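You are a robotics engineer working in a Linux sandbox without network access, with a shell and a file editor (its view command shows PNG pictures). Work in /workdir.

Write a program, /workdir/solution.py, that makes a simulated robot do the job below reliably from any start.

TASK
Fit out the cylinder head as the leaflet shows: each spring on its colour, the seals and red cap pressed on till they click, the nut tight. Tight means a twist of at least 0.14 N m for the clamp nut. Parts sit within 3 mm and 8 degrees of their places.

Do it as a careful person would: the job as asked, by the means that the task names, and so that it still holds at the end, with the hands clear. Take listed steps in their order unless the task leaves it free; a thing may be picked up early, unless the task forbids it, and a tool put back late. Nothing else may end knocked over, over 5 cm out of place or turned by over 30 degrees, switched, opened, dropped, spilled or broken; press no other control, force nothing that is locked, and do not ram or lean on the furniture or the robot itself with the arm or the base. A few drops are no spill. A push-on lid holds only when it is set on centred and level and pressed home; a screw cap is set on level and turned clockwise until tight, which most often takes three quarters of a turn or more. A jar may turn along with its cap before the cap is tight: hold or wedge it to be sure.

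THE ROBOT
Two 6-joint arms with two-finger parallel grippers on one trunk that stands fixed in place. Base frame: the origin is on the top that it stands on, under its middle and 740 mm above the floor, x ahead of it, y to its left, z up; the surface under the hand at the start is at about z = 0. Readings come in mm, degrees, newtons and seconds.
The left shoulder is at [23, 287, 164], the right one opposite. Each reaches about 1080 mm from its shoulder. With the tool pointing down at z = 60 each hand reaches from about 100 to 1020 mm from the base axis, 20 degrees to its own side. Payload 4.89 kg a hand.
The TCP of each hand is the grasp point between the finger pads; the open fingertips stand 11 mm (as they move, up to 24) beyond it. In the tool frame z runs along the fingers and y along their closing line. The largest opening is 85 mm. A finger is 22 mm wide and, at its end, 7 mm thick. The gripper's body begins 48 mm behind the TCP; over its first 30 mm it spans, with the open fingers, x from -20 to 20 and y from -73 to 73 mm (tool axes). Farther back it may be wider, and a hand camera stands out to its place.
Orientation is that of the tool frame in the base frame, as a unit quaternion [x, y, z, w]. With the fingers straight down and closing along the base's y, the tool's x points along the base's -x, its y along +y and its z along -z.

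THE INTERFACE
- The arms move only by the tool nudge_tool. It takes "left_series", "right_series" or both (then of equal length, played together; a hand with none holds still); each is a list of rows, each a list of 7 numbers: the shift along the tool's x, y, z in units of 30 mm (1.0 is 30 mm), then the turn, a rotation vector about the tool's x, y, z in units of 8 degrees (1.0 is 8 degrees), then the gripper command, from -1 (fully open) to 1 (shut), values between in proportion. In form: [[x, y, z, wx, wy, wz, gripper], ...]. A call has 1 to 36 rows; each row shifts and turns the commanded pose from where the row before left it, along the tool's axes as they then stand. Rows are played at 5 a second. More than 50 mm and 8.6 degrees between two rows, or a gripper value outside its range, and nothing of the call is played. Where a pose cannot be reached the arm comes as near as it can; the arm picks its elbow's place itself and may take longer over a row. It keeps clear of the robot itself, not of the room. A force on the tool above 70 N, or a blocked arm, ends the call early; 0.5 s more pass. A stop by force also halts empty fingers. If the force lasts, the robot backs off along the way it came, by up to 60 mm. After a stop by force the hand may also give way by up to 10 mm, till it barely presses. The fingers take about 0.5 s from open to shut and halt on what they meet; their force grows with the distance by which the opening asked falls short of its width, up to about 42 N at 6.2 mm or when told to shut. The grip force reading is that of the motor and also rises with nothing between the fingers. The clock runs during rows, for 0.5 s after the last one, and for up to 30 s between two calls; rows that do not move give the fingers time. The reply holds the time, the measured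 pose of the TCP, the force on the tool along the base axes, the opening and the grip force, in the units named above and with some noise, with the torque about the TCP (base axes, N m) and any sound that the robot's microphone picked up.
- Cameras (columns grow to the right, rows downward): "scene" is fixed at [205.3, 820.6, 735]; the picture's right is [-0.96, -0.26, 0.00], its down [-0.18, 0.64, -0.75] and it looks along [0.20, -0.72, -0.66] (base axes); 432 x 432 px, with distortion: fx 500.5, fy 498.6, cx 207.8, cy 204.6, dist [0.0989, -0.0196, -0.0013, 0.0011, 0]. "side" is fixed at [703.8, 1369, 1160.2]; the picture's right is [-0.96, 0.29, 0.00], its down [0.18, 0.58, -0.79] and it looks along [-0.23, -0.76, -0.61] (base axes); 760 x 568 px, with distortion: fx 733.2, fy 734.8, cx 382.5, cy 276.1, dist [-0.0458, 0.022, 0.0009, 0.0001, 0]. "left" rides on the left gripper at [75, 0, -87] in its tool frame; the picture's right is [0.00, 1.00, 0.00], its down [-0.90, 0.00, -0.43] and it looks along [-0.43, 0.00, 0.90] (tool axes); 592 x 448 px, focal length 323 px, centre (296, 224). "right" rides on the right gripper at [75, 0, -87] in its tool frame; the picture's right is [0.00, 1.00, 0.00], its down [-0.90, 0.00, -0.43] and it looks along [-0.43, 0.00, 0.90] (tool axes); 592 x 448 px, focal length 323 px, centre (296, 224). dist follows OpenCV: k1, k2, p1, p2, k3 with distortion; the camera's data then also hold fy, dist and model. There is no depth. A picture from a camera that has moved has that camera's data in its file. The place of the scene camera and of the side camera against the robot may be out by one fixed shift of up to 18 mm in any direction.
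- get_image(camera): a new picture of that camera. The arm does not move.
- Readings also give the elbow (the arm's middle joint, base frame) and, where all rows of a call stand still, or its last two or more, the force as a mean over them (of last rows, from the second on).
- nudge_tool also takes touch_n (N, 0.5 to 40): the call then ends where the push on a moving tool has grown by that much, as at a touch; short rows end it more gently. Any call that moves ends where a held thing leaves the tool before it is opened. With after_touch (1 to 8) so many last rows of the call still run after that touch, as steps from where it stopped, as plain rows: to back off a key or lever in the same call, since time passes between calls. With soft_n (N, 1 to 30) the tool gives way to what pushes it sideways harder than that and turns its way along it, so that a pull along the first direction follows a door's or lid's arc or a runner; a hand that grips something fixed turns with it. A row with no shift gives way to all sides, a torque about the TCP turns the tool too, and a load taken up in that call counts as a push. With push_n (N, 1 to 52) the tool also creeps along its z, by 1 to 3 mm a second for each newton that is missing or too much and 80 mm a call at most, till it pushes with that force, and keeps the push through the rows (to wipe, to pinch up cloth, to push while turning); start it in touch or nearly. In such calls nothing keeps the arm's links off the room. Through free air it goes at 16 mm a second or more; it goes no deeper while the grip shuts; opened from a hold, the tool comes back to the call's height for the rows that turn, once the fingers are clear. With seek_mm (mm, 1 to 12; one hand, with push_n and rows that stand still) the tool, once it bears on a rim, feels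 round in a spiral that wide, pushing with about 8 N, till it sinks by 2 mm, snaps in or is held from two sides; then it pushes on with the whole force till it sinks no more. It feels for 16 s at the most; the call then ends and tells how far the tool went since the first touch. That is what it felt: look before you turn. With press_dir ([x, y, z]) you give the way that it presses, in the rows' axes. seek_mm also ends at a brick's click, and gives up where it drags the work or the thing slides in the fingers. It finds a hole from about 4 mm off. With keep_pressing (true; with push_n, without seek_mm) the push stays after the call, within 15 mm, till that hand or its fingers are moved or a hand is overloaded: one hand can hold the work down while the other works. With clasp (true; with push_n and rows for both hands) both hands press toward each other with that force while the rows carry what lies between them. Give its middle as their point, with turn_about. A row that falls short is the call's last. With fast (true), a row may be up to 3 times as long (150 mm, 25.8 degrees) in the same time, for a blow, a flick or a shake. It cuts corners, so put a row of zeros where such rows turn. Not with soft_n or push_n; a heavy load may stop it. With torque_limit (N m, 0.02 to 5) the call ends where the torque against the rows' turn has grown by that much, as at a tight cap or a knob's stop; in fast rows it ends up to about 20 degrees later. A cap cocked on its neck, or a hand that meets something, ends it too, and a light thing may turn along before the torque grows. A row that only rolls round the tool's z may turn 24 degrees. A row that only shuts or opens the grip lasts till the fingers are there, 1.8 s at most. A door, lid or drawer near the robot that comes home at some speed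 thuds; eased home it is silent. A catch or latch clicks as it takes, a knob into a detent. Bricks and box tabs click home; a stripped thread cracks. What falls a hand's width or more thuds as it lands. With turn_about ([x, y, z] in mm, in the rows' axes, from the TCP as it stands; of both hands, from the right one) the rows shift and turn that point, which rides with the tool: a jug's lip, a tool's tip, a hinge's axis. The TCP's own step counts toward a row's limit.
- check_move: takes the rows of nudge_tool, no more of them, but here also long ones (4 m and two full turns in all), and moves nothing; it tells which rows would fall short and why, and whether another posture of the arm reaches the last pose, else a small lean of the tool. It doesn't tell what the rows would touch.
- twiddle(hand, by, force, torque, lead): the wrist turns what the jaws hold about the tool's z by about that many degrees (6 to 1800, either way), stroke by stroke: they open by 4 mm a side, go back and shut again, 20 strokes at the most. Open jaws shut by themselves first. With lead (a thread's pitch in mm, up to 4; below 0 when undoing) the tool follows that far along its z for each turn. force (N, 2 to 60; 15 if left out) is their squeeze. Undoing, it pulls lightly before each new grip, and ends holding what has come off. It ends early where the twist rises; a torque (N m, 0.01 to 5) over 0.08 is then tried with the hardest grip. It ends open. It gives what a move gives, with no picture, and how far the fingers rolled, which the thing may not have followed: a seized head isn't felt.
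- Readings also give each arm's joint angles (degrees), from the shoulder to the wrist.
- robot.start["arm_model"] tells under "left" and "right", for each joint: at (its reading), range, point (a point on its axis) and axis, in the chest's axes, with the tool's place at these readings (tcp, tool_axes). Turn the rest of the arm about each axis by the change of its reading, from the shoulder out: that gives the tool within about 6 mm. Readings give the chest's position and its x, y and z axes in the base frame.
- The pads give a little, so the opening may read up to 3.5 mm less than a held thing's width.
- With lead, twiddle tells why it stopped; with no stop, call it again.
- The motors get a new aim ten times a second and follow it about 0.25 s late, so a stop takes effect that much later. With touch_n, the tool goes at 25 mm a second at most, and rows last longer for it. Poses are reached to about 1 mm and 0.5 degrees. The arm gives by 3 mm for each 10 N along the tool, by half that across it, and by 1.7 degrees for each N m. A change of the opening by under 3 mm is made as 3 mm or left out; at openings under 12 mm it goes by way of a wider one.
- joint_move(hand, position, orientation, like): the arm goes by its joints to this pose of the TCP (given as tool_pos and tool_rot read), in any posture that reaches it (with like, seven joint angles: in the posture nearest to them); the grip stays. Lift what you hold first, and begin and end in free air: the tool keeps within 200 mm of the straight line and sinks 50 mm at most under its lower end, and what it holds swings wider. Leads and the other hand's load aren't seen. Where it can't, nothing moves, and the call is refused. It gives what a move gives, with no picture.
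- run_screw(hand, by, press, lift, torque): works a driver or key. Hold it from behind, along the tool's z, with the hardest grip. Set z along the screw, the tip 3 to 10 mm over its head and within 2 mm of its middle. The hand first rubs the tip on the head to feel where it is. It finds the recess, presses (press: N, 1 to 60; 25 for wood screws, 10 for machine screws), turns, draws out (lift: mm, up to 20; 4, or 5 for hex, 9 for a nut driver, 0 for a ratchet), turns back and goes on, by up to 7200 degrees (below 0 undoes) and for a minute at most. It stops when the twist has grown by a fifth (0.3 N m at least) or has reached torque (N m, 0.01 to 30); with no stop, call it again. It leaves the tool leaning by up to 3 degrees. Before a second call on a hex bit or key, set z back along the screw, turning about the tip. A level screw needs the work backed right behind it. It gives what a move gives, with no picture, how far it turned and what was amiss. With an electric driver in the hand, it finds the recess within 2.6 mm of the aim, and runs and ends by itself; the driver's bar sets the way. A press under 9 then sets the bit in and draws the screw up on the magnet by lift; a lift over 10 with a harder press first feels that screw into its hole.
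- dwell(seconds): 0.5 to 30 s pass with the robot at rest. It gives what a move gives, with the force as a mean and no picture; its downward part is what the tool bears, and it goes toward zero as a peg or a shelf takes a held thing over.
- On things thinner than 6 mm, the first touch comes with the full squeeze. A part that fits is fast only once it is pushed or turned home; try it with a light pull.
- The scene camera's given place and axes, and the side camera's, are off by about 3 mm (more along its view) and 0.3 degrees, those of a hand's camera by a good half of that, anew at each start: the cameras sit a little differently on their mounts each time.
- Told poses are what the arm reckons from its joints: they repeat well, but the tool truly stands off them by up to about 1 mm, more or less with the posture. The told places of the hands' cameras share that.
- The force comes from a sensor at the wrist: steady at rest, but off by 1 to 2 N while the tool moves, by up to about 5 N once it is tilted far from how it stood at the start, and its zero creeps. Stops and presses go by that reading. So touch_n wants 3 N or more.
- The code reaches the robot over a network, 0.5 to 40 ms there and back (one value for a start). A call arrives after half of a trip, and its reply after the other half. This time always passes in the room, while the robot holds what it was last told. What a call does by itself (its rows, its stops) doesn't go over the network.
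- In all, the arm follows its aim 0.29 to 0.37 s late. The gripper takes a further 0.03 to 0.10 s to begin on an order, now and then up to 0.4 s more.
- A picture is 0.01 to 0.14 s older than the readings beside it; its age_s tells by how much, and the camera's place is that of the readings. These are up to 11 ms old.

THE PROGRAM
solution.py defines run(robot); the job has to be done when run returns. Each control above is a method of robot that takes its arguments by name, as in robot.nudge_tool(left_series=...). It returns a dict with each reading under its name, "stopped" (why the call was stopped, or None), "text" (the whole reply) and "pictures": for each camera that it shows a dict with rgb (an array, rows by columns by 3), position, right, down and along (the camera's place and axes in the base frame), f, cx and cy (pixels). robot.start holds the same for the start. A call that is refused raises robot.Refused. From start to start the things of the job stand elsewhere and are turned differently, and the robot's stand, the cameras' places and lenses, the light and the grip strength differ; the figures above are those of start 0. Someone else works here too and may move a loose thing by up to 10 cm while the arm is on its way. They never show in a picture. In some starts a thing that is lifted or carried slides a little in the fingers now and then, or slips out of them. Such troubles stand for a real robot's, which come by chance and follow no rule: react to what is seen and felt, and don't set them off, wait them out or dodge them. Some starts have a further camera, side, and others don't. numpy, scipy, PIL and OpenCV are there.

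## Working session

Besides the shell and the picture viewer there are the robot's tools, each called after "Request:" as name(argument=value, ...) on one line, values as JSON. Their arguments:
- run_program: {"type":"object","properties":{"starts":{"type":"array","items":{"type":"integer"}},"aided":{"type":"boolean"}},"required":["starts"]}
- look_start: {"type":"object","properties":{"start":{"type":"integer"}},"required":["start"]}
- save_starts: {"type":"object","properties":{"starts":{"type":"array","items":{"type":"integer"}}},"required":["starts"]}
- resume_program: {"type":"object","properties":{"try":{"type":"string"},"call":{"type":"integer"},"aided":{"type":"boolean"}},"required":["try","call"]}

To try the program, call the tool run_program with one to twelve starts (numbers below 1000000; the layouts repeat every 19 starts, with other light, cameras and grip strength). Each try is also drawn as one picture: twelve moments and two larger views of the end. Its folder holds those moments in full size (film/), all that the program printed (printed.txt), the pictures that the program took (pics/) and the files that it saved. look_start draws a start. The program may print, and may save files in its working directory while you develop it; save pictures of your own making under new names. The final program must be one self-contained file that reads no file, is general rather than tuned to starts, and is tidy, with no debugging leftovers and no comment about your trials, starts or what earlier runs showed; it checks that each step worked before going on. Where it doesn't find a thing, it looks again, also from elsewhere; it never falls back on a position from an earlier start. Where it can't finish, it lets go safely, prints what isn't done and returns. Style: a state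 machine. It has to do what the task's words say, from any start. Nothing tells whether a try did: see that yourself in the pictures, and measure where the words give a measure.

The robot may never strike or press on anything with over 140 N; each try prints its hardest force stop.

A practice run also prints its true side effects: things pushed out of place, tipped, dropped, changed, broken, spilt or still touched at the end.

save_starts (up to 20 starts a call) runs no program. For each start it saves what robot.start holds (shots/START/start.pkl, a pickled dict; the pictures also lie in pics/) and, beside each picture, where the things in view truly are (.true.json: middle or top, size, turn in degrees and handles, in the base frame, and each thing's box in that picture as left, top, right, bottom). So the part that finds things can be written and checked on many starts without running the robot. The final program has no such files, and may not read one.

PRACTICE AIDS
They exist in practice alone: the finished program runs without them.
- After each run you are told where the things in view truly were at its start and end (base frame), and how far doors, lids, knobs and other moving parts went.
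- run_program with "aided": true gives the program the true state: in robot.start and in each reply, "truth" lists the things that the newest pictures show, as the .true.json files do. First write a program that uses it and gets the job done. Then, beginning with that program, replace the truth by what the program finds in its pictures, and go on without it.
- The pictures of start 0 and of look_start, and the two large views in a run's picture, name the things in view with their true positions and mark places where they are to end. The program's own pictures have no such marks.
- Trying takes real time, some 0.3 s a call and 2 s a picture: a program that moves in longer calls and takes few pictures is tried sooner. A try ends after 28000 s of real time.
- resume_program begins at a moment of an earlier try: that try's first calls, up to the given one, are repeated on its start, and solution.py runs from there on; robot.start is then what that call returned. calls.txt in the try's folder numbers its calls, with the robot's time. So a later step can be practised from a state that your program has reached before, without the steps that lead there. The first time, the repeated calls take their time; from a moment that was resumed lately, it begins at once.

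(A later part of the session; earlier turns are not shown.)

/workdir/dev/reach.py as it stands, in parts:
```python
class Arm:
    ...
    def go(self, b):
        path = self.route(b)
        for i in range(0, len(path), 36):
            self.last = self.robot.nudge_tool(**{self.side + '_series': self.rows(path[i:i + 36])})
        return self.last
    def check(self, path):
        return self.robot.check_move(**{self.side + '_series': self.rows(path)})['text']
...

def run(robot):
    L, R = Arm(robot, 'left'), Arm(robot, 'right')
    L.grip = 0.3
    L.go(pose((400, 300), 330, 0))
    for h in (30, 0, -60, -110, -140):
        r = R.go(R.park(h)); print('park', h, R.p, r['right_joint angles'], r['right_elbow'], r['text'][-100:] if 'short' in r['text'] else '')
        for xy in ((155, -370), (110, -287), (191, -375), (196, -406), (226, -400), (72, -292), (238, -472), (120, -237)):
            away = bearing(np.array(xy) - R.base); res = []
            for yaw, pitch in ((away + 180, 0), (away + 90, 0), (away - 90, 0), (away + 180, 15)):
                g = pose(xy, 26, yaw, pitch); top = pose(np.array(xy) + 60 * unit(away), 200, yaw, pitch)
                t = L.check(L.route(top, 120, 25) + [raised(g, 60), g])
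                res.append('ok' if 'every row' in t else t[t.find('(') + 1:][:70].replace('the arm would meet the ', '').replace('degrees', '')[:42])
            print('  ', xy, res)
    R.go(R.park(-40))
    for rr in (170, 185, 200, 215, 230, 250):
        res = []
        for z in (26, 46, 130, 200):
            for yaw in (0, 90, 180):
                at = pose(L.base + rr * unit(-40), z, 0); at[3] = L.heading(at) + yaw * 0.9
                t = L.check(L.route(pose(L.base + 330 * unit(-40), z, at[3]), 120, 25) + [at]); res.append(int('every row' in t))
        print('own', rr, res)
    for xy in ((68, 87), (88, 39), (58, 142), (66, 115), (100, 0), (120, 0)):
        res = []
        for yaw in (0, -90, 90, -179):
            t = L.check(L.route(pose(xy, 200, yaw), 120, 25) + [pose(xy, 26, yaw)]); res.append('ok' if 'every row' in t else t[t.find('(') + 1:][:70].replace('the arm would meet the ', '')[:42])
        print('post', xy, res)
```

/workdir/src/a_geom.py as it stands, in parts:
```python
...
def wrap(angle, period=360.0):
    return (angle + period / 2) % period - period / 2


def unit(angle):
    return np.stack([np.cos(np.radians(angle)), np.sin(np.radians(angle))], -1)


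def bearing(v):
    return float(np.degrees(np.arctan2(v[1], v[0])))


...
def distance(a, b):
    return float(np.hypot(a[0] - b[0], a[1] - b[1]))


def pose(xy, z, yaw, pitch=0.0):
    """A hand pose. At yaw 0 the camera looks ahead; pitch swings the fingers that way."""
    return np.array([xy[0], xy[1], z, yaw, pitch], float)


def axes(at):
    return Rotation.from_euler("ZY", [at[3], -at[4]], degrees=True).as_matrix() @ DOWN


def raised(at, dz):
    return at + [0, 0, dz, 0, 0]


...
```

View /workdir/start0/pics/000_side.png

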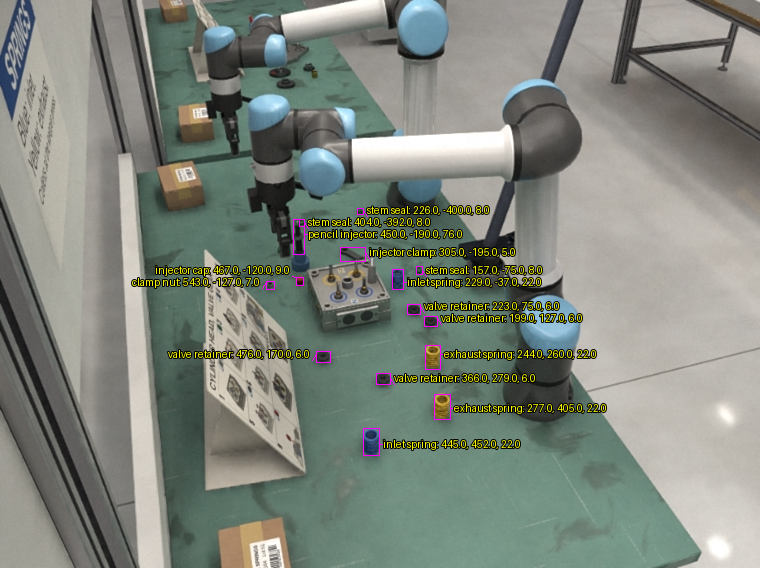

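```bash
cd /workdir && python -c "
import pickle
st=pickle.load(open('shots/0/start.pkl','rb'))
import json
print({k:v for k,v in st.items() if k not in('pictures','text')})
"; cat runs/012_start0/printed.txt | cut -c1-250
```

```text
{'stopped': None, 't': 0.0, 'left_tool_pos': [542.1, 146.1, 327.9], 'left_tool_rot': [0.0, 1.0, 0.0, 0.0], 'left_wrist_force': [0.0, 0.0, 0.0], 'left_ft_torque': [0.0, 0.0, 0.0], 'left_opening': 85.3, 'left_grip_force': 0.1, 'left_joint angles': [15.6, 6.2, 0.0, 86.2, 92.4, 90.0, 15.6], 'left_elbow': [103.0, 401.0, 587.0], 'right_tool_pos': [568.6, -392.5, 284.3], 'right_tool_rot': [0.0, 1.0, -0.001, 0.0], 'right_wrist_force': [0.0, 0.0, 0.0], 'right_ft_torque': [0.0, 0.0, 0.0], 'right_opening': 85.3, 'right_grip_force': 0.1, 'right_joint angles': [-12.1, 0.6, 0.0, 98.6, 99.2, 90.1, -12.1], 'right_elbow': [65.9, -413.9, 588.9], 'chest position': [-0.0, -0.1, 164.2], 'chest axes': [[1.0, -0.0002, 0.0], [0.0002, 1.0, 0.0], [0.0, 0.0, 1.0]], 'arm_model': {'left': {'at': [15.59, 6.24, 0.0, 86.2, 92.44, 89.97, 15.58], 'range': [[-170.0, 170.0], [-95.0, 112.0], [0.0, 0.0], [2.0, 164.0], [-66.0, 273.0], [-170.0, 170.0], [-175.0, 175.0]], 'point': [[60.0, 420.0, 0.0], [22.9, 287.1, 0.0], [22.9, 287.1, 0.0], [102.6, 400.9, 422.5], [479.8, 295.6, 405.8], [445.7, 173.3, 405.8], [542.0, 146.3, 305.8]], 'axis': [[0.0, 0.0, -1.0], [0.2687, 0.9632, 0.0], [0.0, 0.0, 0.0], [0.2687, 0.9632, 0.0], [-0.2687, -0.9632, 0.0], [0.9632, -0.2687, 0.0001], [0.0001, 0.0006, 1.0]], 'slides': [False, False, False, False, False, False, False], 'tcp': [542.0, 146.3, 163.8], 'tool_axes': [[-1.0, 0.0002, 0.0001], [0.0002, 1.0, -0.0006], [-0.0001, -0.0006, -1.0]]}, 'right': {'at': [-12.12, 0.59, 0.0, 98.6, 99.23, 90.06, -12.14], 'range': [[-170.0, 170.0], [-95.0, 112.0], [0.0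, 0.0], [2.0, 164.0], [-66.0, 273.0], [-170.0, 170.0], [-175.0, 175.0]], 'point': [[60.0, -420.0, 0.0], [89.0, -285.1, 0.0], [89.0, -285.1, 0.0], [65.7, -414.1, 425.0], [444.1, -495.3, 362.4], [470.7, -371.1, 362.4], [568.6, -392.3, 262.5]], 'axis': [[0.0, 0.0, 1.0], [0.2099, 0.9777, 0.0], [0.0, 0.0, 0.0], [0.2099, 0.9777, 0.0], [-0.2099, -0.9777, 0.0], [-0.9777, 0.2099, -0.0008], [0.0006, -0.0012, -1.0]], 'slides': [False, False, False, False, False, False, False], 'tcp': [568.7, -392.4, 120.5], 'tool_axes': [[-1.0, -0.0004, -0.0006], [-0.0004, 1.0, -0.0012], [0.0006, -0.0012, -1.0]]}}}
park 30 [ 253.7 -153.7  419.5] [29.8, -24.4, 0.0, 98.0, 73.7, 89.9, 0.0] [-96.1, -501.1, 551.1] 
   (155, -370) ['row 6: other arm; short by 37.0 mm and 7.0', 'row 8: other arm; short by 79.0 mm and 23.', 'row 6: other arm; short by 37.0 mm and 3.0', 'row 7: other arm; short by 59.0 mm and 10.']
   (110, -287) ['row 5: other arm; short by 28.0 mm and 4.0', 'row 7: other arm; short by 74.0 mm and 21.', 'row 5: other arm; short by 28.0 mm and 1.0', 'row 6: other arm; short by 79.0 mm and 12.']
   (191, -375) ['row 6: other arm; short by 15.0 mm and 3.0', 'row 6: other arm; short by 16.0 mm and 2.0', 'row 6: other arm; short by 14.0 mm and 1.0', 'row 7: other arm; short by 19.0 mm and 4.0']
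   (196, -406) ['row 7: other arm; short by 45.0 mm and 9.0', 'row 7: other arm; short by 45.0 mm and 5.0', 'row 7: other arm; short by 45.0 mm and 4.0', 'row 8: other arm; short by 45.0 mm and 8.0']
   (226, -400) ['row 7: other arm; short by 101.0 mm and 19', 'row 7: other arm; short by 101.0 mm and 11', 'row 7: other arm; short by 101.0 mm and 10', 'row 8: other arm; short by 117.0 mm and 22']
   (72, -292) ['row 6: other arm; short by 80.0 mm and 10.', 'row 6: other arm; short by 80.0 mm and 20.', 'row 6: other arm; short by 80.0 mm and 0.0', 'row 6: other arm; short by 48.0 mm and 6.0']
   (238, -472) ['row 9: joint 3 at its end (1 is at the sho', 'row 9: joint 3 at its end (1 is at the sho', 'row 9: joint 3 at its end (1 is at the sho', 'row 9: joint 3 at its end (1 is at the sho']
   (120, -237) ['row 6: other arm; short by 76.0 mm and 13.', 'row 6: other arm; short by 6.0 mm and 2.0 ', 'row 6: other arm; short by 76.0 mm and 2.0', 'row 6: other arm; short by 45.0 mm and 7.0']
park 0 [ 362.8 -285.1  421. ] [0.0, -23.8, 0.0, 97.4, 73.3, 89.9, -0.3] [-112.1, -413.0, 553.0] 
   (155, -370) ['row 6: other arm; short by 18.0 mm and 3.0', 'row 8: other arm; short by 59.0 mm and 17.', 'row 6: other arm; short by 17.0 mm and 1.0', 'row 7: other arm; short by 72.0 mm and 13.']
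   (110, -287) ['row 7: other arm; short by 15.0 mm and 2.0', 'row 9: other arm; short by 19.0 mm and 5.0', 'row 7: other arm; short by 20.0 mm and 1.0', 'row 7: other arm; short by 20.0 mm and 3.0']
   (191, -375) ['row 6: other arm; short by 19.0 mm and 4.0', 'row 6: other arm; short by 19.0 mm and 3.0', 'row 6: other arm; short by 19.0 mm and 2.0', 'row 7: other arm; short by 76.0 mm and 14.']
   (196, -406) ['row 7: other arm; short by 60.0 mm and 12.', 'row 7: other arm; short by 60.0 mm and 6.0', 'row 7: other arm; short by 60.0 mm and 6.0', 'row 7: other arm; short by 8.0 mm and 2.0 ']
   (226, -400) ['row 6: other arm; short by 14.0 mm and 3.0', 'row 6: other arm; short by 14.0 mm and 2.0', 'row 6: other arm; short by 14.0 mm and 1.0', 'row 7: other arm; short by 69.0 mm and 13.']
   (72, -292) ['row 8: other arm; short by 63.0 mm and 7.0', 'row 8: other arm; short by 57.0 mm and 13.', 'row 8: other arm; short by 60.0 mm and 0.0', 'row 8: other arm; short by 62.0 mm and 7.0']
   (238, -472) ['row 8: other arm; short by 88.0 mm and 18.', 'row 8: other arm; short by 88.0 mm and 7.0', 'row 8: other arm; short by 88.0 mm and 9.0', 'row 8: other arm; short by 38.0 mm and 8.0']
   (120, -237) ['row 8: other arm; short by 87.0 mm and 0.0', 'row 9: other arm; short by 110.0 mm and 0.', 'row 8: other arm; short by 110.0 mm and 0.', 'row 8: other arm; short by 59.0 mm and 0.0']
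park -60 [ 325.3 -614.5  420.9] [-60.4, -24.6, 0.0, 98.0, 73.7, 89.8, -0.3] [-20.9, -262.9, 550.9] 
   (155, -370) ['row 8: other arm; short by 98.0 mm and 17.', 'row 9: other arm; short by 13.0 mm and 4.0', 'row 8: other arm; short by 105.0 mm and 7.', 'row 8: other arm; short by 81.0 mm and 14.']
   (110, -287) ['row 6: other arm; short by 18.0 mm and 3.0', 'row 8: other arm; short by 42.0 mm and 11.', 'row 6: other arm; short by 18.0 mm and 0.0', 'row 7: other arm; short by 83.0 mm and 12.']
   (191, -375) ['row 8: other arm; short by 48.0 mm and 9.0', 'row 8: other arm; short by 71.0 mm and 9.0', 'row 8: other arm; short by 74.0 mm and 6.0', 'row 8: other arm; short by 45.0 mm and 8.0']
   (196, -406) ['row 9: other arm; short by 32.0 mm and 6.0', 'row 9: other arm; short by 63.0 mm and 7.0', 'row 9: other arm; short by 62.0 mm and 5.0', 'row 9: other arm; short by 40.0 mm and 7.0']
   (226, -400) ['row 9: other arm; short by 110.0 mm and 0.', 'row 9: other arm; short by 126.0 mm and 0.', 'row 9: other arm; short by 126.0 mm and 0.', 'row 9: other arm; short by 119.0 mm and 0.']
   (72, -292) ['row 7: other arm; short by 77.0 mm and 9.0', 'row 7: other arm; short by 76.0 mm and 18.', 'row 7: other arm; short by 77.0 mm and 0.0', 'row 7: other arm; short by 48.0 mm and 6.0']
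   (238, -472) ['row 9: joint 3 at its end (1 is at the sho', 'row 9: joint 3 at its end (1 is at the sho', 'row 9: joint 3 at its end (1 is at the sho', 'row 9: joint 3 at its end (1 is at the sho']
   (120, -237) ['row 7: other arm; short by 97.0 mm and 15.', 'row 7: other arm; short by 9.0 mm and 3.0 ', 'row 7: other arm; short by 97.0 mm and 3.0', 'row 7: other arm; short by 26.0 mm and 4.0']
park -110 [  82.9 -749.   420.4] [-110.1, -24.5, 0.0, 98.0, 73.8, 89.8, 0.0] [127.0, -256.9, 550.9] 
   (155, -370) ['row 7: other arm; short by 67.0 mm and 12.', 'row 8: other arm; short by 3.0 mm and 1.0 ', 'row 7: other arm; short by 67.0 mm and 5.0', 'row 8: other arm; short by 111.0 mm and 19']
   (110, -287) ['row 7: other arm; short by 85.0 mm and 13.', 'row 9: other arm; short by 85.0 mm and 22.', 'row 7: other arm; short by 85.0 mm and 2.0', 'ok']
   (191, -375) ['row 7: other arm; short by 51.0 mm and 10.', 'row 7: other arm; short by 51.0 mm and 7.0', 'row 7: other arm; short by 51.0 mm and 4.0', 'row 8: other arm; short by 93.0 mm and 16.']
   (196, -406) ['row 8: other arm; short by 81.0 mm and 16.', 'row 8: other arm; short by 81.0 mm and 8.0', 'row 8: other arm; short by 81.0 mm and 7.0', 'row 9: other arm; short by 106.0 mm and 19']
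   (226, -400) ['row 7: other arm; short by 40.0 mm and 8.0', 'row 7: other arm; short by 41.0 mm and 5.0', 'row 7: other arm; short by 41.0 mm and 3.0', 'row 8: other arm; short by 72.0 mm and 13.']
   (72, -292) ['row 7: other arm; short by 26.0 mm and 3.0', 'row 7: other arm; short by 26.0 mm and 6.0', 'row 7: other arm; short by 26.0 mm and 0.0', 'ok']
   (238, -472) ['row 9: other arm; short by 89.0 mm and 17.', 'row 9: other arm; short by 89.0 mm and 7.0', 'row 9: other arm; short by 89.0 mm and 9.0', 'row 9: joint 3 at its end (1 is at the sho']
   (120, -237) ['ok', 'ok', 'ok', 'ok']
park -140 [ -84.6 -716.8  420.5] [-139.9, -24.2, 0.0, 97.8, 73.6, 90.1, 0.0] [198.0, -313.0, 552.1] 
   (155, -370) ['row 8: other arm; short by 114.0 mm and 20', 'row 9: other arm; short by 24.0 mm and 7.0', 'row 8: other arm; short by 114.0 mm and 8.', 'row 8: other arm; short by 22.0 mm and 4.0']
   (110, -287) ['ok', 'row 10: other arm; short by 4.0 mm and 0.0', 'row 8: other arm; short by 4.0 mm and 0.0 ', 'ok']
   (191, -375) ['row 8: other arm; short by 90.0 mm and 16.', 'row 8: other arm; short by 90.0 mm and 11.', 'row 8: other arm; short by 90.0 mm and 7.0', 'row 8: other arm; short by 22.0 mm and 4.0']
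   (196, -406) ['row 8: other arm; short by 20.0 mm and 4.0', 'row 8: other arm; short by 20.0 mm and 2.0', 'row 8: other arm; short by 20.0 mm and 2.0', 'row 9: other arm; short by 54.0 mm and 10.']
   (226, -400) ['row 8: other arm; short by 98.0 mm and 18.', 'row 8: other arm; short by 98.0 mm and 10.', 'row 8: other arm; short by 98.0 mm and 9.0', 'row 8: other arm; short by 24.0 mm and 5.0']
   (72, -292) ['row 10: other arm; short by 56.0 mm and 0.', 'row 9: other arm; short by 23.0 mm and 0.0', 'row 9: other arm; short by 23.0 mm and 0.0', 'ok']
   (238, -472) ['row 9: other arm; short by 46.0 mm and 9.0', 'row 9: other arm; short by 45.0 mm and 3.0', 'row 9: other arm; short by 45.0 mm and 5.0', 'row 9: joint 3 at its end (1 is at the sho']
   (120, -237) ['ok', 'ok', 'ok', 'ok']
own 170 [0, 0, 0, 0, 0, 0, 0, 0, 0, 1, 0, 0]
own 185 [0, 0, 0, 0, 0, 0, 0, 0, 0, 1, 1, 0]
own 200 [0, 0, 0, 0, 0, 0, 0, 1, 0, 1, 1, 0]
own 215 [0, 0, 0, 0, 0, 0, 1, 1, 1, 1, 1, 1]
own 230 [0, 0, 0, 1, 0, 1, 1, 1, 1, 1, 1, 1]
own 250 [1, 1, 1, 1, 1, 1, 1, 1, 1, 1, 1, 1]
post (68, 87) ['ok', 'ok', 'ok', 'ok']
post (88, 39) ['ok', 'ok', 'ok', 'ok']
post (58, 142) ['ok', 'ok', 'ok', 'ok']
post (66, 115) ['ok', 'ok', 'ok', 'ok']
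post (100, 0) ["row 6: robot's body; short by 39.0 mm and ", 'ok', 'ok', 'ok']
post (120, 0) ['ok', 'ok', 'ok', 'ok']
```

```bash
cd /workdir && cat > /tmp/exp.py <<'EOF'

def run(robot):
    L, R = Arm(robot, 'left'), Arm(robot, 'right')
    L.grip = 0.2
    R.go(pose((450, -500), 330, 0))
    b = -30
    L.go(pose(L.base + 400 * unit(b), 220, b))
    for rr in (200, 215, 230):
        g = pose(L.base + rr * unit(b), 26, b)
        print(rr, L.check([pose(L.base + 300 * unit(b), 100, b), g]))
    for rr in (105, 125, 140, 160, 180, 200, 220):
        print('r', rr)
        for phi in (-60, -30, 0, 30, 60):
            res = []
            for th in (10, 20, 30, 40, 50, 60):
                g = pose(L.base + rr * unit(b), 26, b + phi, -th)
                pre = g.copy(); pre[:3] -= 90 * axes(g)[:, 2]; pre[:2] += 60 * unit(b)
                t = L.check([pre, raised(g, 15), g])
                res.append('ok ' if 'every row' in t else t[t.find('(row') + 5:][:1] + ('b' if "body" in t else 'i' if 'itself' in t else 'j' if 'joint' in t else '?') + ' ')
            print('  phi', phi, ''.join(res), '' if 'every row' in t else t[:0])
    print(t)
EOF
python - <<'EOF'
s=open('/workdir/dev/reach.py').read()
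s=s[:s.index('def run(robot)')]
open('/workdir/dev/reach_lib.py','w').write(open('/workdir/src/a_geom.py').read()+s)
open('/workdir/solution.py','w').write(open('/workdir/dev/reach_lib.py').read()+open('/tmp/exp.py').read())
EOF
```

```text
(no output)
```

Request:
run_program(starts=[0])

```text
start 0: the program ran to its end; ended at 6 s after 215 calls; force stops 0; side effects: none; picture: runs/013_start0/film.png
truly, at the start (base frame, mm): inlet spring middle [229.0, -37.0, 22.0], turned -68.0 degrees; valve retainer middle [476.0, 170.0, 6.0], turned -164.0 degrees; inlet spring middle [445.0, 452.0, 22.0], turned -93.0 degrees; valve retainer middle [199.0, 127.0, 6.0], turned 91.0 degrees; exhaust spring middle [244.0, 260.0, 22.0], turned 145.0 degrees; valve retainer middle [223.0, 75.0, 6.0], turned 156.0 degrees; exhaust spring middle [277.0, 405.0, 22.0], turned -110.0 degrees; valve retainer middle [366.0, 279.0, 6.0], turned 25.0 degrees; pencil injector middle [450.0, -190.0, 76.0], turned -90.0 degrees; injector clamp middle [305.0, -195.0, 5.0], turned -149.0 degrees; stem seal middle [488.0, -276.0, 8.0], turned -37.0 degrees; stem seal middle [157.0, -75.0, 8.0], turned 38.0 degrees; stem seal middle [226.0, -400.0, 8.0], turned 121.0 degrees; stem seal middle [404.0, -392.0, 8.0], turned -156.0 degrees; clamp nut middle [543.0, -127.0, 7.0], turned 173.0 degrees; injector cap middle [467.0, -120.0, 9.0], turned 103.0 degrees
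truly, at the end (base frame, mm): inlet spring middle [229.0, -37.0, 22.0], turned -68.0 degrees; valve retainer middle [476.0, 170.0, 6.0], turned -164.0 degrees; inlet spring middle [445.0, 452.0, 22.0], turned -93.0 degrees; valve retainer middle [199.0, 127.0, 6.0], turned 91.0 degrees; exhaust spring middle [244.0, 260.0, 22.0], turned 145.0 degrees; valve retainer middle [223.0, 75.0, 6.0], turned 156.0 degrees; exhaust spring middle [277.0, 405.0, 22.0], turned -110.0 degrees; valve retainer middle [366.0, 279.0, 6.0], turned 25.0 degrees; pencil injector middle [450.0, -190.0, 76.0], turned -90.0 degrees; injector clamp middle [305.0, -195.0, 5.0], turned -149.0 degrees; stem seal middle [488.0, -276.0, 8.0], turned -37.0 degrees; stem seal middle [157.0, -75.0, 8.0], turned 38.0 degrees; stem seal middle [226.0, -400.0, 8.0], turned 121.0 degrees; stem seal middle [404.0, -392.0, 8.0], turned -156.0 degrees; clamp nut middle [543.0, -127.0, 7.0], turned 173.0 degrees; injector cap middle [467.0, -120.0, 9.0], turned 103.0 degrees
200 left hand would fall short: row 2 (row 2: the arm would meet the robot's body; short by 38.0 mm and 0.0 degrees; another posture of the arm reaches the last pose)
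215 left hand would fall short: row 2 (row 2: the arm would meet the robot's body; short by 27.0 mm and 0.0 degrees; no clear posture reaches the last pose from here; it does with the tool turned by [-4.0, 14.0, 0.0] degrees about the base axes)
230 left hand would fall short: row 2 (row 2: the arm would meet the robot's body; short by 16.0 mm and 0.0 degrees; no clear posture reaches the last pose from here; it does with the tool turned by [-13.0, 7.0, 0.0] degrees about the base axes)
r 105
  phi -60 2b 2b 2b 2b 2b 2b  
  phi -30 2b 2b 2b 2b 2b 2b  
  phi 0 2b 2b 2b 2b 2b 2b  
  phi 30 1b 2b 2b 2b 2b 2b  
  phi 60 1b 2b 2b 2b 2b 2b  
r 125
  phi -60 2b 2b 2b 2b 2b 2b  
  phi -30 2b 2b 3b 2b 2b 2b  
  phi 0 2b 2b ok ok ok ok  
  phi 30 2b 2b 2b 2b ok ok  
  phi 60 1b 2b 2b 2b 2b 2b  
r 140
  phi -60 2b 2b 2b ok ok ok  
  phi -30 2b 2b ok ok ok ok  
  phi 0 2b 2b ok ok ok ok  
  phi 30 2b 2b 2b ok ok ok  
  phi 60 2b 2b 2b 2b 2b ok  
r 160
  phi -60 2b 2b 3b ok ok ok  
  phi -30 2b 3b ok ok ok ok  
  phi 0 2b ok ok ok ok ok  
  phi 30 2b 2b ok ok ok ok  
  phi 60 2b 2b 2b 2b ok ok  
r 180
  phi -60 2b 2b ok ok ok ok  
  phi -30 2b ok ok ok ok ok  
  phi 0 3b ok ok ok ok ok  
  phi 30 2b 2b ok ok ok ok  
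  phi 60 2b 2b 2b ok ok ok  
r 200
  phi -60 2b 3b ok ok ok ok  
  phi -30 3b ok ok ok ok ok  
  phi 0 ok ok ok ok ok ok  
  phi 30 2b ok ok ok ok ok  
  phi 60 2b 2b ok ok ok ok  
r 220
  phi -60 3b ok ok ok ok ok  
  phi -30 ok ok ok ok ok ok  
  phi 0 ok ok ok ok ok ok  
  phi 30 ok ok ok ok ok ok  
  phi 60 ok ok ok ok ok ok  
every row is in reach
```

```bash
cd /workdir && cat dev/mont.py; ls runs/005_start0/pics | head -50; python dev/mont.py dev/v.png 3 1 1 shots/0/pics/000_left.png shots/0/pics/000_right.png shots/3/pics/000_right.png shots/8/pics/000_right.png shots/13/pics/000_right.png shots/18/pics/000_right.png
```

```text
import sys,cv2,numpy as np
# usage: mont.py out cols scale rot files...
out,cols,sc,rot=sys.argv[1],int(sys.argv[2]),float(sys.argv[3]),int(sys.argv[4])
ims=[]
for f in sys.argv[5:]:
    im=cv2.imread(f)
    if rot: im=im[::-1,::-1].copy()
    im=cv2.resize(im,None,fx=sc,fy=sc,interpolation=cv2.INTER_CUBIC if sc>1 else cv2.INTER_AREA)
    cv2.putText(im,f.split('/')[-1][:-4],(3,14),0,0.5,(0,255,255),1)
    ims.append(im)
h=max(i.shape[0] for i in ims);w=max(i.shape[1] for i in ims)
ims=[cv2.copyMakeBorder(i,0,h-i.shape[0],0,w-i.shape[1],0) for i in ims]
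while len(ims)%cols: ims.append(np.zeros_like(ims[0]))
cv2.imwrite(out,np.vstack([np.hstack(ims[i:i+cols]) for i in range(0,len(ims),cols)]))
000_left.json
000_left.png
000_right.json
000_right.png
000_scene.json
000_scene.png
000_side.json
000_side.png
007_left.json
007_left.png
010_left.json
010_left.png
014_left.json
014_left.png
017_left.json
017_left.png
021_left.json
021_left.png
024_left.json
024_left.png
028_left.json
028_left.png
031_left.json
031_left.png
035_left.json
035_left.png
038_left.json
038_left.png
042_left.json
042_left.png
045_left.json
045_left.png
049_left.json
049_left.png
052_left.json
052_left.png
059_left.json
059_left.png
066_left.json
066_left.png
073_left.json
073_left.png
080_left.json
080_left.png
087_left.json
087_left.png
094_left.json
094_left.png
101_left.json
101_left.png
```

View /workdir/dev/v.png

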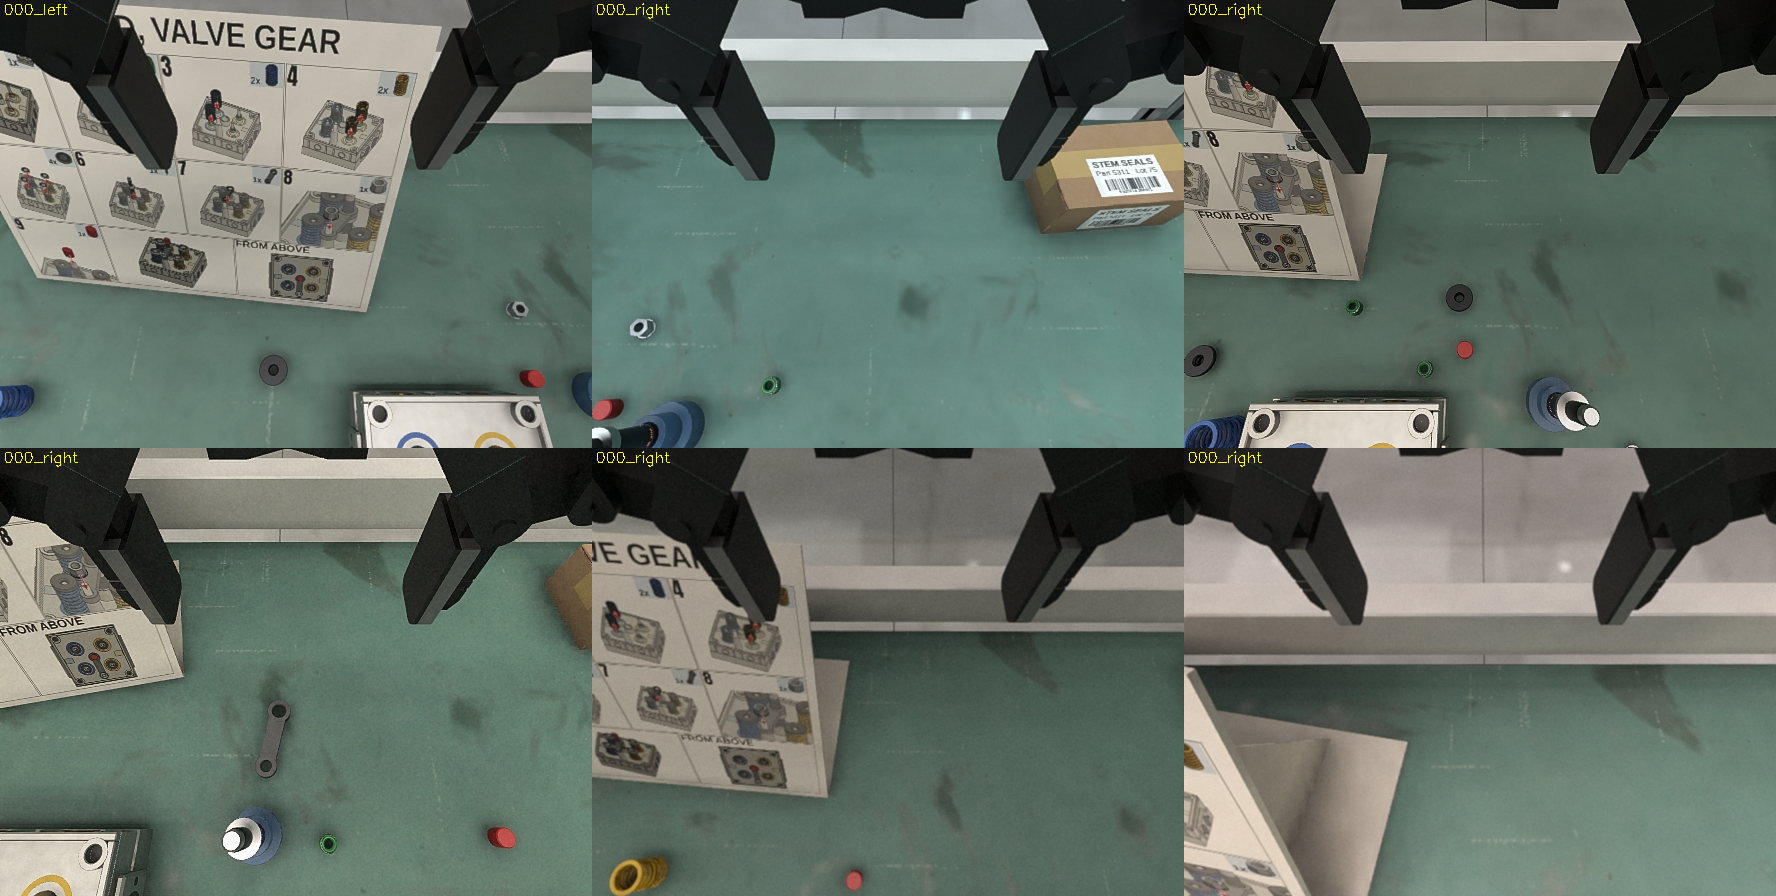

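```bash
cd /workdir && cat dev/ba.py dev/ba2.py; python - <<'EOF'
import pickle,numpy as np
for s in range(19):
    st=pickle.load(open(f'/workdir/shots/{s}/start.pkl','rb'))
    print(s,[( {k:(v if k!='rgb' else v.shape) for k,v in st['pictures'][h].items() if k in('f','cx','cy','dist','rgb','age_s')}) for h in('left','right')], st['arm_model']['left']['point'][0], st['arm_model']['right']['point'][0])
EOF
```

```text
import sys; sys.path.insert(0,'dev')
from cam import *
from scipy.optimize import least_squares
from scipy.ndimage import map_coordinates
files=[f'runs/003_start0/pics/{n:03d}_left.png' for n in (2,19,21,23)]+[f'runs/004_start0/pics/{n:03d}_left.png' for n in (23,26,30,33,37,40)]
cams=[Cam(f) for f in files]
def rot(c,uv): return np.array([591,447])-np.array(uv)
# initial from picture 019 and 023 (rotated, x1.5)
def tri(obs):
    A=np.zeros((3,3));b=np.zeros(3)
    for c,uv in obs:
        d=c.ray(uv);d/=np.linalg.norm(d);M=np.eye(3)-np.outer(d,d);A+=M;b+=M@c.p
    return np.linalg.solve(A,b)
def px(x,y,ox,oy): return np.array([591-(x-ox)/1.5,447-(y-oy)/1.5])
C=[tri([(cams[0],px(*a,0,0)),(cams[1],px(*b,888,0)),(cams[3],px(*c,888,672))]) for a,b,c in (((671,450),(1256,346),(1210,978)),((768,450),(1352,346),(1365,978)),((690,547),(1249,432),(1192,1120)),((796,547),(1353,433),(1369,1120)))]
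print(np.round(C,1))
x=np.r_[np.array(C)[:,:2].ravel(),np.mean(C,0)[2],17.,21.,np.zeros(7)]
for it,span in enumerate((3,2,1.5,1.5)):
    obs=[]
    for ci,c in enumerate(cams):
        c.fix(x[11:]); im=c.rgb.astype(float)
        for k in range(4):
            ch=(im[...,2]-im[...,0])*(1 if k%2==0 else -1)
            for e,sg in ((9,1),(10,-1)):
                for a in np.linspace(0,2*np.pi,60,endpoint=False):
                    rr=x[e]+np.arange(-span,span+.01,.1)
                    P=np.c_[x[2*k]+rr*np.cos(a),x[2*k+1]+rr*np.sin(a),np.full(len(rr),x[8])]
                    uv=c.proj(P)
                    if uv.min()<2 or uv[:,0].max()>589 or uv[:,1].max()>445: continue
                    v=map_coordinates(ch,uv.T[::-1],order=1)*sg
                    if v[-3:].mean()-v[:3].mean()<45: continue
                    mid=(v[-3:].mean()+v[:3].mean())/2; i=np.argmax(v>mid)
                    if i==0: continue
                    t=(mid-v[i-1])/(v[i]-v[i-1]); obs.append((ci,k,e,*(uv[i-1]+t*(uv[i]-uv[i-1]))))
    obs=np.array(obs)
    def res(x):
        out=np.zeros(len(obs))
        for ci,c in enumerate(cams):
            m=obs[:,0]==ci; c.fix(x[11:]); P=c.onz(obs[m,3:],x[8]); k=obs[m,1].astype(int)
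            out[m]=np.hypot(P[:,0]-x[2*k],P[:,1]-x[2*k+1])-x[obs[m,2].astype(int)]
        return np.r_[out,x[17]*(1 if len(sys.argv)>1 else 1e4)]
    s=least_squares(res,x,loss='soft_l1',f_scale=.2);x=s.x
    r=res(x)[:-1];print(len(obs),np.round(x,3),np.median(abs(r)),[round(float(np.median(abs(r[obs[:,0]==i]))),2) for i in range(len(cams))])
np.save('dev/e0.npy',x)
import sys; sys.path.insert(0,'dev')
from cam import *
from scipy.optimize import least_squares
from scipy.ndimage import map_coordinates
np.set_printoptions(suppress=True,linewidth=200)
RINGS=np.array([[32,35],[32,-35],[-32,35],[-32,-35.]])
def solve(cams,x,free,spans=(3,2,1.5,1.5)):
    def centres(x):
        a=np.radians(x[3]);return x[:2]+RINGS@np.array([[np.cos(a),np.sin(a)],[-np.sin(a),np.cos(a)]])
    for it,span in enumerate(spans):
        obs=[];C=centres(x)
        for ci,c in enumerate(cams):
            c.fix(x[6:]); im=c.rgb.astype(float)
            for k in range(4):
                ch=(im[...,2]-im[...,0])*(1 if k%2==0 else -1)
                for e,sg in ((4,1),(5,-1)):
                    for a in np.linspace(0,2*np.pi,40,endpoint=False):
                        rr=x[e]+np.arange(-span,span+.01,.1)
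                        P=np.c_[C[k,0]+rr*np.cos(a),C[k,1]+rr*np.sin(a),np.full(len(rr),x[2])]
                        uv=c.proj(P)
                        if uv.min()<2 or uv[:,0].max()>589 or uv[:,1].max()>445: continue
                        v=map_coordinates(ch,uv.T[::-1],order=1)*sg
                        if v[-3:].mean()-v[:3].mean()<45: continue
                        mid=(v[-3:].mean()+v[:3].mean())/2; i=np.argmax(v>mid)
                        if i==0: continue
                        t=(mid-v[i-1])/(v[i]-v[i-1]); obs.append((ci,k,e,*(uv[i-1]+t*(uv[i]-uv[i-1]))))
        obs=np.array(obs)
        def res(y):
            xx=x.copy();xx[free]=y;C=centres(xx)
            out=np.zeros(len(obs))
            for ci,c in enumerate(cams):
                m=obs[:,0]==ci; c.fix(xx[6:]); P=c.onz(obs[m,3:],xx[2]); k=obs[m,1].astype(int)
                out[m]=np.hypot(P[:,0]-C[k,0],P[:,1]-C[k,1])-xx[obs[m,2].astype(int)]
            return out
        s=least_squares(res,x[free],loss='soft_l1',f_scale=.2);x=x.copy();x[free]=s.x
    r=res(x[free]); return x,np.median(abs(r))
if __name__=='__main__':
  allc=loadlog(sys.argv[1])
  for h in ('left','right'):
    cams=[c for c in allc if c.side==h][:14]
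    mp=np.mean([c.tool[1].T@(c.p0-c.tool[0]) for c in cams],0);mR=Rot.from_matrix([c.tool[1].T@c.R0 for c in cams]).mean().as_matrix()
    print(h,mp,mR)
    for hyp in 'ab':
        if hyp=='b':
            for c in cams: c.p0=c.tool[0]+c.R0@mR.T@mp
        x=np.r_[370,0,61,0,16.55,20.73,0,0,4 if h=='left' else 0,0,0,0.]
        x,m=solve(cams,x,np.arange(12));print(h,hyp,np.round(x,2),m)
        np.save(f'dev/e_{h}_{hyp}.npy',x)
        for c in cams:
            y,m=solve([c],x,np.arange(4),(1.5,1.5)); print('    ',np.round(y[:4]-x[:4],2),round(m,3),np.round(c.tool[0]+c.R0@mR.T@mp-c.p0,2))
0 [{'f': 322.8, 'cx': 296.0, 'cy': 224.0, 'age_s': 0.032, 'rgb': (448, 592, 3)}, {'f': 322.8, 'cx': 296.0, 'cy': 224.0, 'age_s': 0.025, 'rgb': (448, 592, 3)}] [60.0, 420.0, 0.0] [60.0, -420.0, 0.0]
1 [{'f': 322.8, 'cx': 296.0, 'cy': 224.0, 'age_s': 0.107, 'rgb': (448, 592, 3)}, {'f': 322.8, 'cx': 296.0, 'cy': 224.0, 'age_s': 0.122, 'rgb': (448, 592, 3)}] [60.0, 420.0, 0.0] [60.0, -420.0, 0.0]
2 [{'f': 322.8, 'cx': 296.0, 'cy': 224.0, 'age_s': 0.03, 'rgb': (448, 592, 3)}, {'f': 322.8, 'cx': 296.0, 'cy': 224.0, 'age_s': 0.046, 'rgb': (448, 592, 3)}] [60.0, 420.0, 0.0] [60.0, -420.0, 0.0]
3 [{'f': 322.8, 'cx': 296.0, 'cy': 224.0, 'age_s': 0.086, 'rgb': (448, 592, 3)}, {'f': 322.8, 'cx': 296.0, 'cy': 224.0, 'age_s': 0.076, 'rgb': (448, 592, 3)}] [60.0, 420.0, 0.0] [60.0, -420.0, 0.0]
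4 [{'f': 322.8, 'cx': 296.0, 'cy': 224.0, 'age_s': 0.031, 'rgb': (448, 592, 3)}, {'f': 322.8, 'cx': 296.0, 'cy': 224.0, 'age_s': 0.02, 'rgb': (448, 592, 3)}] [60.0, 420.0, 0.0] [60.0, -420.0, 0.0]
5 [{'f': 322.8, 'cx': 296.0, 'cy': 224.0, 'age_s': 0.028, 'rgb': (448, 592, 3)}, {'f': 322.8, 'cx': 296.0, 'cy': 224.0, 'age_s': 0.047, 'rgb': (448, 592, 3)}] [60.0, 420.0, 0.0] [60.0, -420.0, 0.0]
6 [{'f': 322.8, 'cx': 296.0, 'cy': 224.0, 'age_s': 0.03, 'rgb': (448, 592, 3)}, {'f': 322.8, 'cx': 296.0, 'cy': 224.0, 'age_s': 0.05, 'rgb': (448, 592, 3)}] [60.0, 420.0, 0.0] [60.0, -420.0, 0.0]
7 [{'f': 322.8, 'cx': 296.0, 'cy': 224.0, 'age_s': 0.031, 'rgb': (448, 592, 3)}, {'f': 322.8, 'cx': 296.0, 'cy': 224.0, 'age_s': 0.039, 'rgb': (448, 592, 3)}] [60.0, 420.0, 0.0] [60.0, -420.0, 0.0]
8 [{'f': 322.8, 'cx': 296.0, 'cy': 224.0, 'age_s': 0.035, 'rgb': (448, 592, 3)}, {'f': 322.8, 'cx': 296.0, 'cy': 224.0, 'age_s': 0.045, 'rgb': (448, 592, 3)}] [60.0, 420.0, 0.0] [60.0, -420.0, 0.0]
9 [{'f': 322.8, 'cx': 296.0, 'cy': 224.0, 'age_s': 0.025, 'rgb': (448, 592, 3)}, {'f': 322.8, 'cx': 296.0, 'cy': 224.0, 'age_s': 0.033, 'rgb': (448, 592, 3)}] [60.0, 420.0, 0.0] [60.0, -420.0, 0.0]
10 [{'f': 322.8, 'cx': 296.0, 'cy': 224.0, 'age_s': 0.024, 'rgb': (448, 592, 3)}, {'f': 322.8, 'cx': 296.0, 'cy': 224.0, 'age_s': 0.042, 'rgb': (448, 592, 3)}] [60.0, 420.0, 0.0] [60.0, -420.0, 0.0]
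11 [{'f': 322.8, 'cx': 296.0, 'cy': 224.0, 'age_s': 0.024, 'rgb': (448, 592, 3)}, {'f': 322.8, 'cx': 296.0, 'cy': 224.0, 'age_s': 0.035, 'rgb': (448, 592, 3)}] [60.0, 420.0, 0.0] [60.0, -420.0, 0.0]
12 [{'f': 322.8, 'cx': 296.0, 'cy': 224.0, 'age_s': 0.024, 'rgb': (448, 592, 3)}, {'f': 322.8, 'cx': 296.0, 'cy': 224.0, 'age_s': 0.021, 'rgb': (448, 592, 3)}] [60.0, 420.0, 0.0] [60.0, -420.0, 0.0]
13 [{'f': 322.8, 'cx': 296.0, 'cy': 224.0, 'age_s': 0.115, 'rgb': (448, 592, 3)}, {'f': 322.8, 'cx': 296.0, 'cy': 224.0, 'age_s': 0.124, 'rgb': (448, 592, 3)}] [60.0, 420.0, 0.0] [60.0, -420.0, 0.0]
14 [{'f': 322.8, 'cx': 296.0, 'cy': 224.0, 'age_s': 0.046, 'rgb': (448, 592, 3)}, {'f': 322.8, 'cx': 296.0, 'cy': 224.0, 'age_s': 0.04, 'rgb': (448, 592, 3)}] [60.0, 420.0, 0.0] [60.0, -420.0, 0.0]
15 [{'f': 322.8, 'cx': 296.0, 'cy': 224.0, 'age_s': 0.029, 'rgb': (448, 592, 3)}, {'f': 322.8, 'cx': 296.0, 'cy': 224.0, 'age_s': 0.051, 'rgb': (448, 592, 3)}] [60.0, 420.0, 0.0] [60.0, -420.0, 0.0]
16 [{'f': 322.8, 'cx': 296.0, 'cy': 224.0, 'age_s': 0.028, 'rgb': (448, 592, 3)}, {'f': 322.8, 'cx': 296.0, 'cy': 224.0, 'age_s': 0.042, 'rgb': (448, 592, 3)}] [60.0, 420.0, 0.0] [60.0, -420.0, 0.0]
17 [{'f': 322.8, 'cx': 296.0, 'cy': 224.0, 'age_s': 0.074, 'rgb': (448, 592, 3)}, {'f': 322.8, 'cx': 296.0, 'cy': 224.0, 'age_s': 0.106, 'rgb': (448, 592, 3)}] [60.0, 420.0, 0.0] [60.0, -420.0, 0.0]
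18 [{'f': 322.8, 'cx': 296.0, 'cy': 224.0, 'age_s': 0.048, 'rgb': (448, 592, 3)}, {'f': 322.8, 'cx': 296.0, 'cy': 224.0, 'age_s': 0.044, 'rgb': (448, 592, 3)}] [60.0, 420.0, 0.0] [60.0, -420.0, 0.0]
```

```bash
cd /workdir && time python dev/ba2.py runs/005_start0/log.pkl 2>&1 | head -42
```

```text
left [ 74.88916205   0.08288964 -88.0705457 ] [[-0.00330766 -0.90280156 -0.43004465]
 [ 0.99999452 -0.00292895 -0.0015426 ]
 [ 0.00013308 -0.4300474   0.9028063 ]]
left a [370.62   0.32  60.97  -0.6   16.63  20.73  -0.27  -1.39   5.49  -0.03  -0.19   0.37] 0.06728983907751385
     [-0.03 -0.04 -0.02  0.01] 0.029 [-0.1  -0.15 -0.14]
     [0.05 0.05 0.   0.  ] 0.031 [-0.06 -0.15  0.11]
     [-0.    0.22 -0.17  0.01] 0.033 [-0.06 -0.37 -0.01]
     [-0.02 -0.07  0.03 -0.01] 0.052 [-0.36 -0.25 -0.12]
     [-0.01 -0.06  0.06  0.01] 0.025 [-0.03 -0.3  -0.02]
     [ 0.   -0.07 -0.14 -0.  ] 0.023 [-0.3  -0.47  0.12]
     [ 0.1   0.22 -0.05  0.02] 0.029 [-0.24 -0.64 -0.08]
     [-0.2  -0.08  0.15  0.01] 0.035 [-0.04 -0.19 -0.14]
     [-0.06  0.11 -0.08 -0.01] 0.027 [-0.31 -0.48 -0.03]
     [-0.03 -0.14  0.08 -0.  ] 0.025 [-0.28  0.09 -0.04]
     [-0.15  0.05  0.15 -0.  ] 0.027 [-0.38  0.04 -0.09]
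     [-0.06 -0.08 -0.02 -0.01] 0.032 [-0.53 -0.28  0.09]
     [ 0.19 -0.13 -0.07  0.02] 0.04 [-0.52 -0.26  0.21]
     [ 0.2   0.02 -0.02 -0.03] 0.025 [-0.41 -0.04  0.02]
left b [370.28   0.03  60.31  -0.45  16.63  20.73  -0.43  -1.77   6.01  -0.01  -0.15   0.22] 0.0629169774402758
     [ 0.02 -0.02 -0.14  0.01] 0.028 [0. 0. 0.]
     [ 0.15  0.06  0.09 -0.  ] 0.029 [0. 0. 0.]
     [-0.06  0.04 -0.1   0.01] 0.032 [0. 0. 0.]
     [ 0.02 -0.14 -0.08 -0.01] 0.051 [0. 0. 0.]
     [ 0.08 -0.04  0.04  0.01] 0.026 [0. 0. 0.]
     [-0.08 -0.09 -0.03 -0.  ] 0.023 [0. 0. 0.]
     [ 0.21  0.1  -0.12  0.01] 0.029 [0. 0. 0.]
     [-0.05  0.03  0.05  0.  ] 0.032 [0. 0. 0.]
     [-0.2  -0.17 -0.09 -0.  ] 0.026 [0. 0. 0.]
     [-0.01  0.01  0.03 -0.01] 0.025 [0. 0. 0.]
     [-0.08  0.2   0.04 -0.  ] 0.026 [0. 0. 0.]
     [-0.06 -0.1   0.06 -0.02] 0.03 [0. 0. 0.]
     [ 0.14 -0.08  0.06  0.01] 0.038 [0. 0. 0.]
     [-0.03  0.14  0.05 -0.03] 0.025 [0. 0. 0.]
right [ 74.65040263   0.0167546  -87.69246204] [[-0.00322743 -0.90263105 -0.43040304]
 [ 0.99999477 -0.00282685 -0.00157019]
 [ 0.00020062 -0.43040585  0.90263545]]
right a [370.65   0.    60.72  -0.29  16.63  20.72  -1.57   1.04   0.27  -0.12   0.24   0.06] 0.07136441186385056
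     [-0.03 -0.07 -0.12  0.02] 0.035 [-0.5   0.38  0.11]
     [ 0.04  0.11  0.04 -0.01] 0.038 [-0.64 -0.11  0.07]
     [ 0.02  0.32 -0.02 -0.05] 0.035 [-0.64 -0.11 -0.24]
     [-0.09 -0.22  0.01  0.04] 0.056 [-0.6   0.25  0.06]
     [-0.04  0.1  -0.    0.  ] 0.033 [-0.63 -0.28  0.25]
real	0m10.284s
user	0m12.573s
sys	0m0.326s
```

```bash
cd /workdir && cat > dev/collect_run.py <<'EOF'
import pickle

class Arm:
    def __init__(self, robot, side):
        self.robot, self.side, self.last, self.grip = robot, side, robot.start, -1.
        self.sign = 1 if side == 'left' else -1
        self.base = np.array([60., 420 * self.sign])
    @property
    def p(s): return np.array(s.last[s.side + '_tool_pos'], float)
    @property
    def R(s): return Rotation.from_quat(s.last[s.side + '_tool_rot']).as_matrix()
    def heading(self, at):
        w = (at[:3] - 242 * axes(at)[:, 2])[:2] - self.base
        return bearing(w) + self.sign * np.degrees(np.arcsin(min(1, 134 / np.hypot(*w))))
    def at(self):
        R = self.R; yaw = bearing(R[:, 1]) - 90
        return pose(self.p, self.p[2], yaw, np.degrees(np.arctan2(R[:2, 2] @ unit(yaw), -R[2, 2])))
    def route(self, b, step=45., turn=7.5):
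        def polar(at):
            v = at[:2] - self.base; h = self.heading(at)
            return np.array([np.hypot(*v), bearing(v), at[2], bearing(v) + wrap(at[3] - h) + wrap(h - bearing(v)), at[4]])
        a, b = polar(self.at()), polar(b); d = b - a
        n = int(np.ceil(max(1, np.linalg.norm([d[0], np.radians(d[1]) * max(a[0], b[0]), d[2]]) / step, np.hypot(d[3], d[4]) / turn)))
        return [pose(self.base + q[0] * unit(q[1]), *q[2:]) for q in np.linspace(a, b, n + 1)[1:]]
    def rows(self, path):
        p, R, out = self.p, self.R, []
        for at in path:
            R2 = axes(at)
            out.append([float(v) for v in (*(R.T @ (at[:3] - p) / 30), *(Rotation.from_matrix(R.T @ R2).as_rotvec(degrees=True) / 8), self.grip)])
            p, R = at[:3], R2
        return out
    def go(self, b):
        path = self.route(b) + [b]
        for i in range(0, len(path), 36):
            self.last = self.robot.nudge_tool(**{self.side + '_series': self.rows(path[i:i + 36])})
        if np.linalg.norm(self.p - b[:3]) > 3 or self.last['stopped']: print('short', self.side, b, self.p, self.last['stopped'])
    def up(self, z=335):
        a = self.at(); a[2] = z; self.go(a)
    def pic(self, tag):
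        r = self.robot.get_image(camera=self.side)
        LOG.append(dict(tag=tag, side=self.side, pic=r['pictures'][self.side], p=self.p, R=self.R, w=self.last[self.side + '_opening'], truth=r['truth']))
        return r['truth']

LOG = []
def run(robot):
    arms = [Arm(robot, 'left'), Arm(robot, 'right')]
    for A in arms: A.up(345)
    for A in arms: A.go(pose((430, 520 * A.sign), 350, 0))
    things = []
    for A in arms:
        for x, y, z, pitch in ((430, 400, 340, 0), (270, 400, 330, -20), (270, 130, 330, -20), (430, 130, 340, 0)):
            A.go(pose((x, y * A.sign), z, 0, pitch))
            for t in A.pic('survey'):
                things = [u for u in things if distance(u['centre'], t['centre']) > 5] + [t]
        A.go(pose((430, 520 * A.sign), 350, 0))
    inj = [t for t in things if t['name'] == 'pencil injector'][0]['centre']
    head = np.array(inj[:2]) + [-80, 190]
    print(len(things), head)
    for A in arms:
        for z, yaw in ((320, 0), (320, 130), (320, -130), (190, -130), (190, 130), (190, 0)):
            at = pose(head, z, 0); at[3] = A.heading(at) + yaw
            A.go(at); A.pic('head')
        A.up()
        for t in sorted(things, key=lambda t: bearing(np.array(t['centre'][:2]) - A.base)):
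            c = np.array(t['centre'][:2])
            if t['name'] == 'leaflet' or (c[1] >= 0) != (A.sign > 0): continue
            r = distance(c, A.base); b = bearing(c - A.base)
            pitch = 0 if r > 245 else -20 if r > 175 else -35
            g = pose(c, 26 if 'pencil' not in t['name'] else 110, 0 if pitch == 0 else b, pitch)
            g[:3] -= 155 * axes(g)[:, 2]
            A.go(raised(g, 335 - g[2])); A.go(g); A.pic(t['name']); A.up()
        A.go(pose((430, 520 * A.sign), 350, 0))
    pickle.dump(LOG, open('log.pkl', 'wb'))
EOF
cat src/a_geom.py dev/collect_run.py > solution.py
```

```text
(no output)
```

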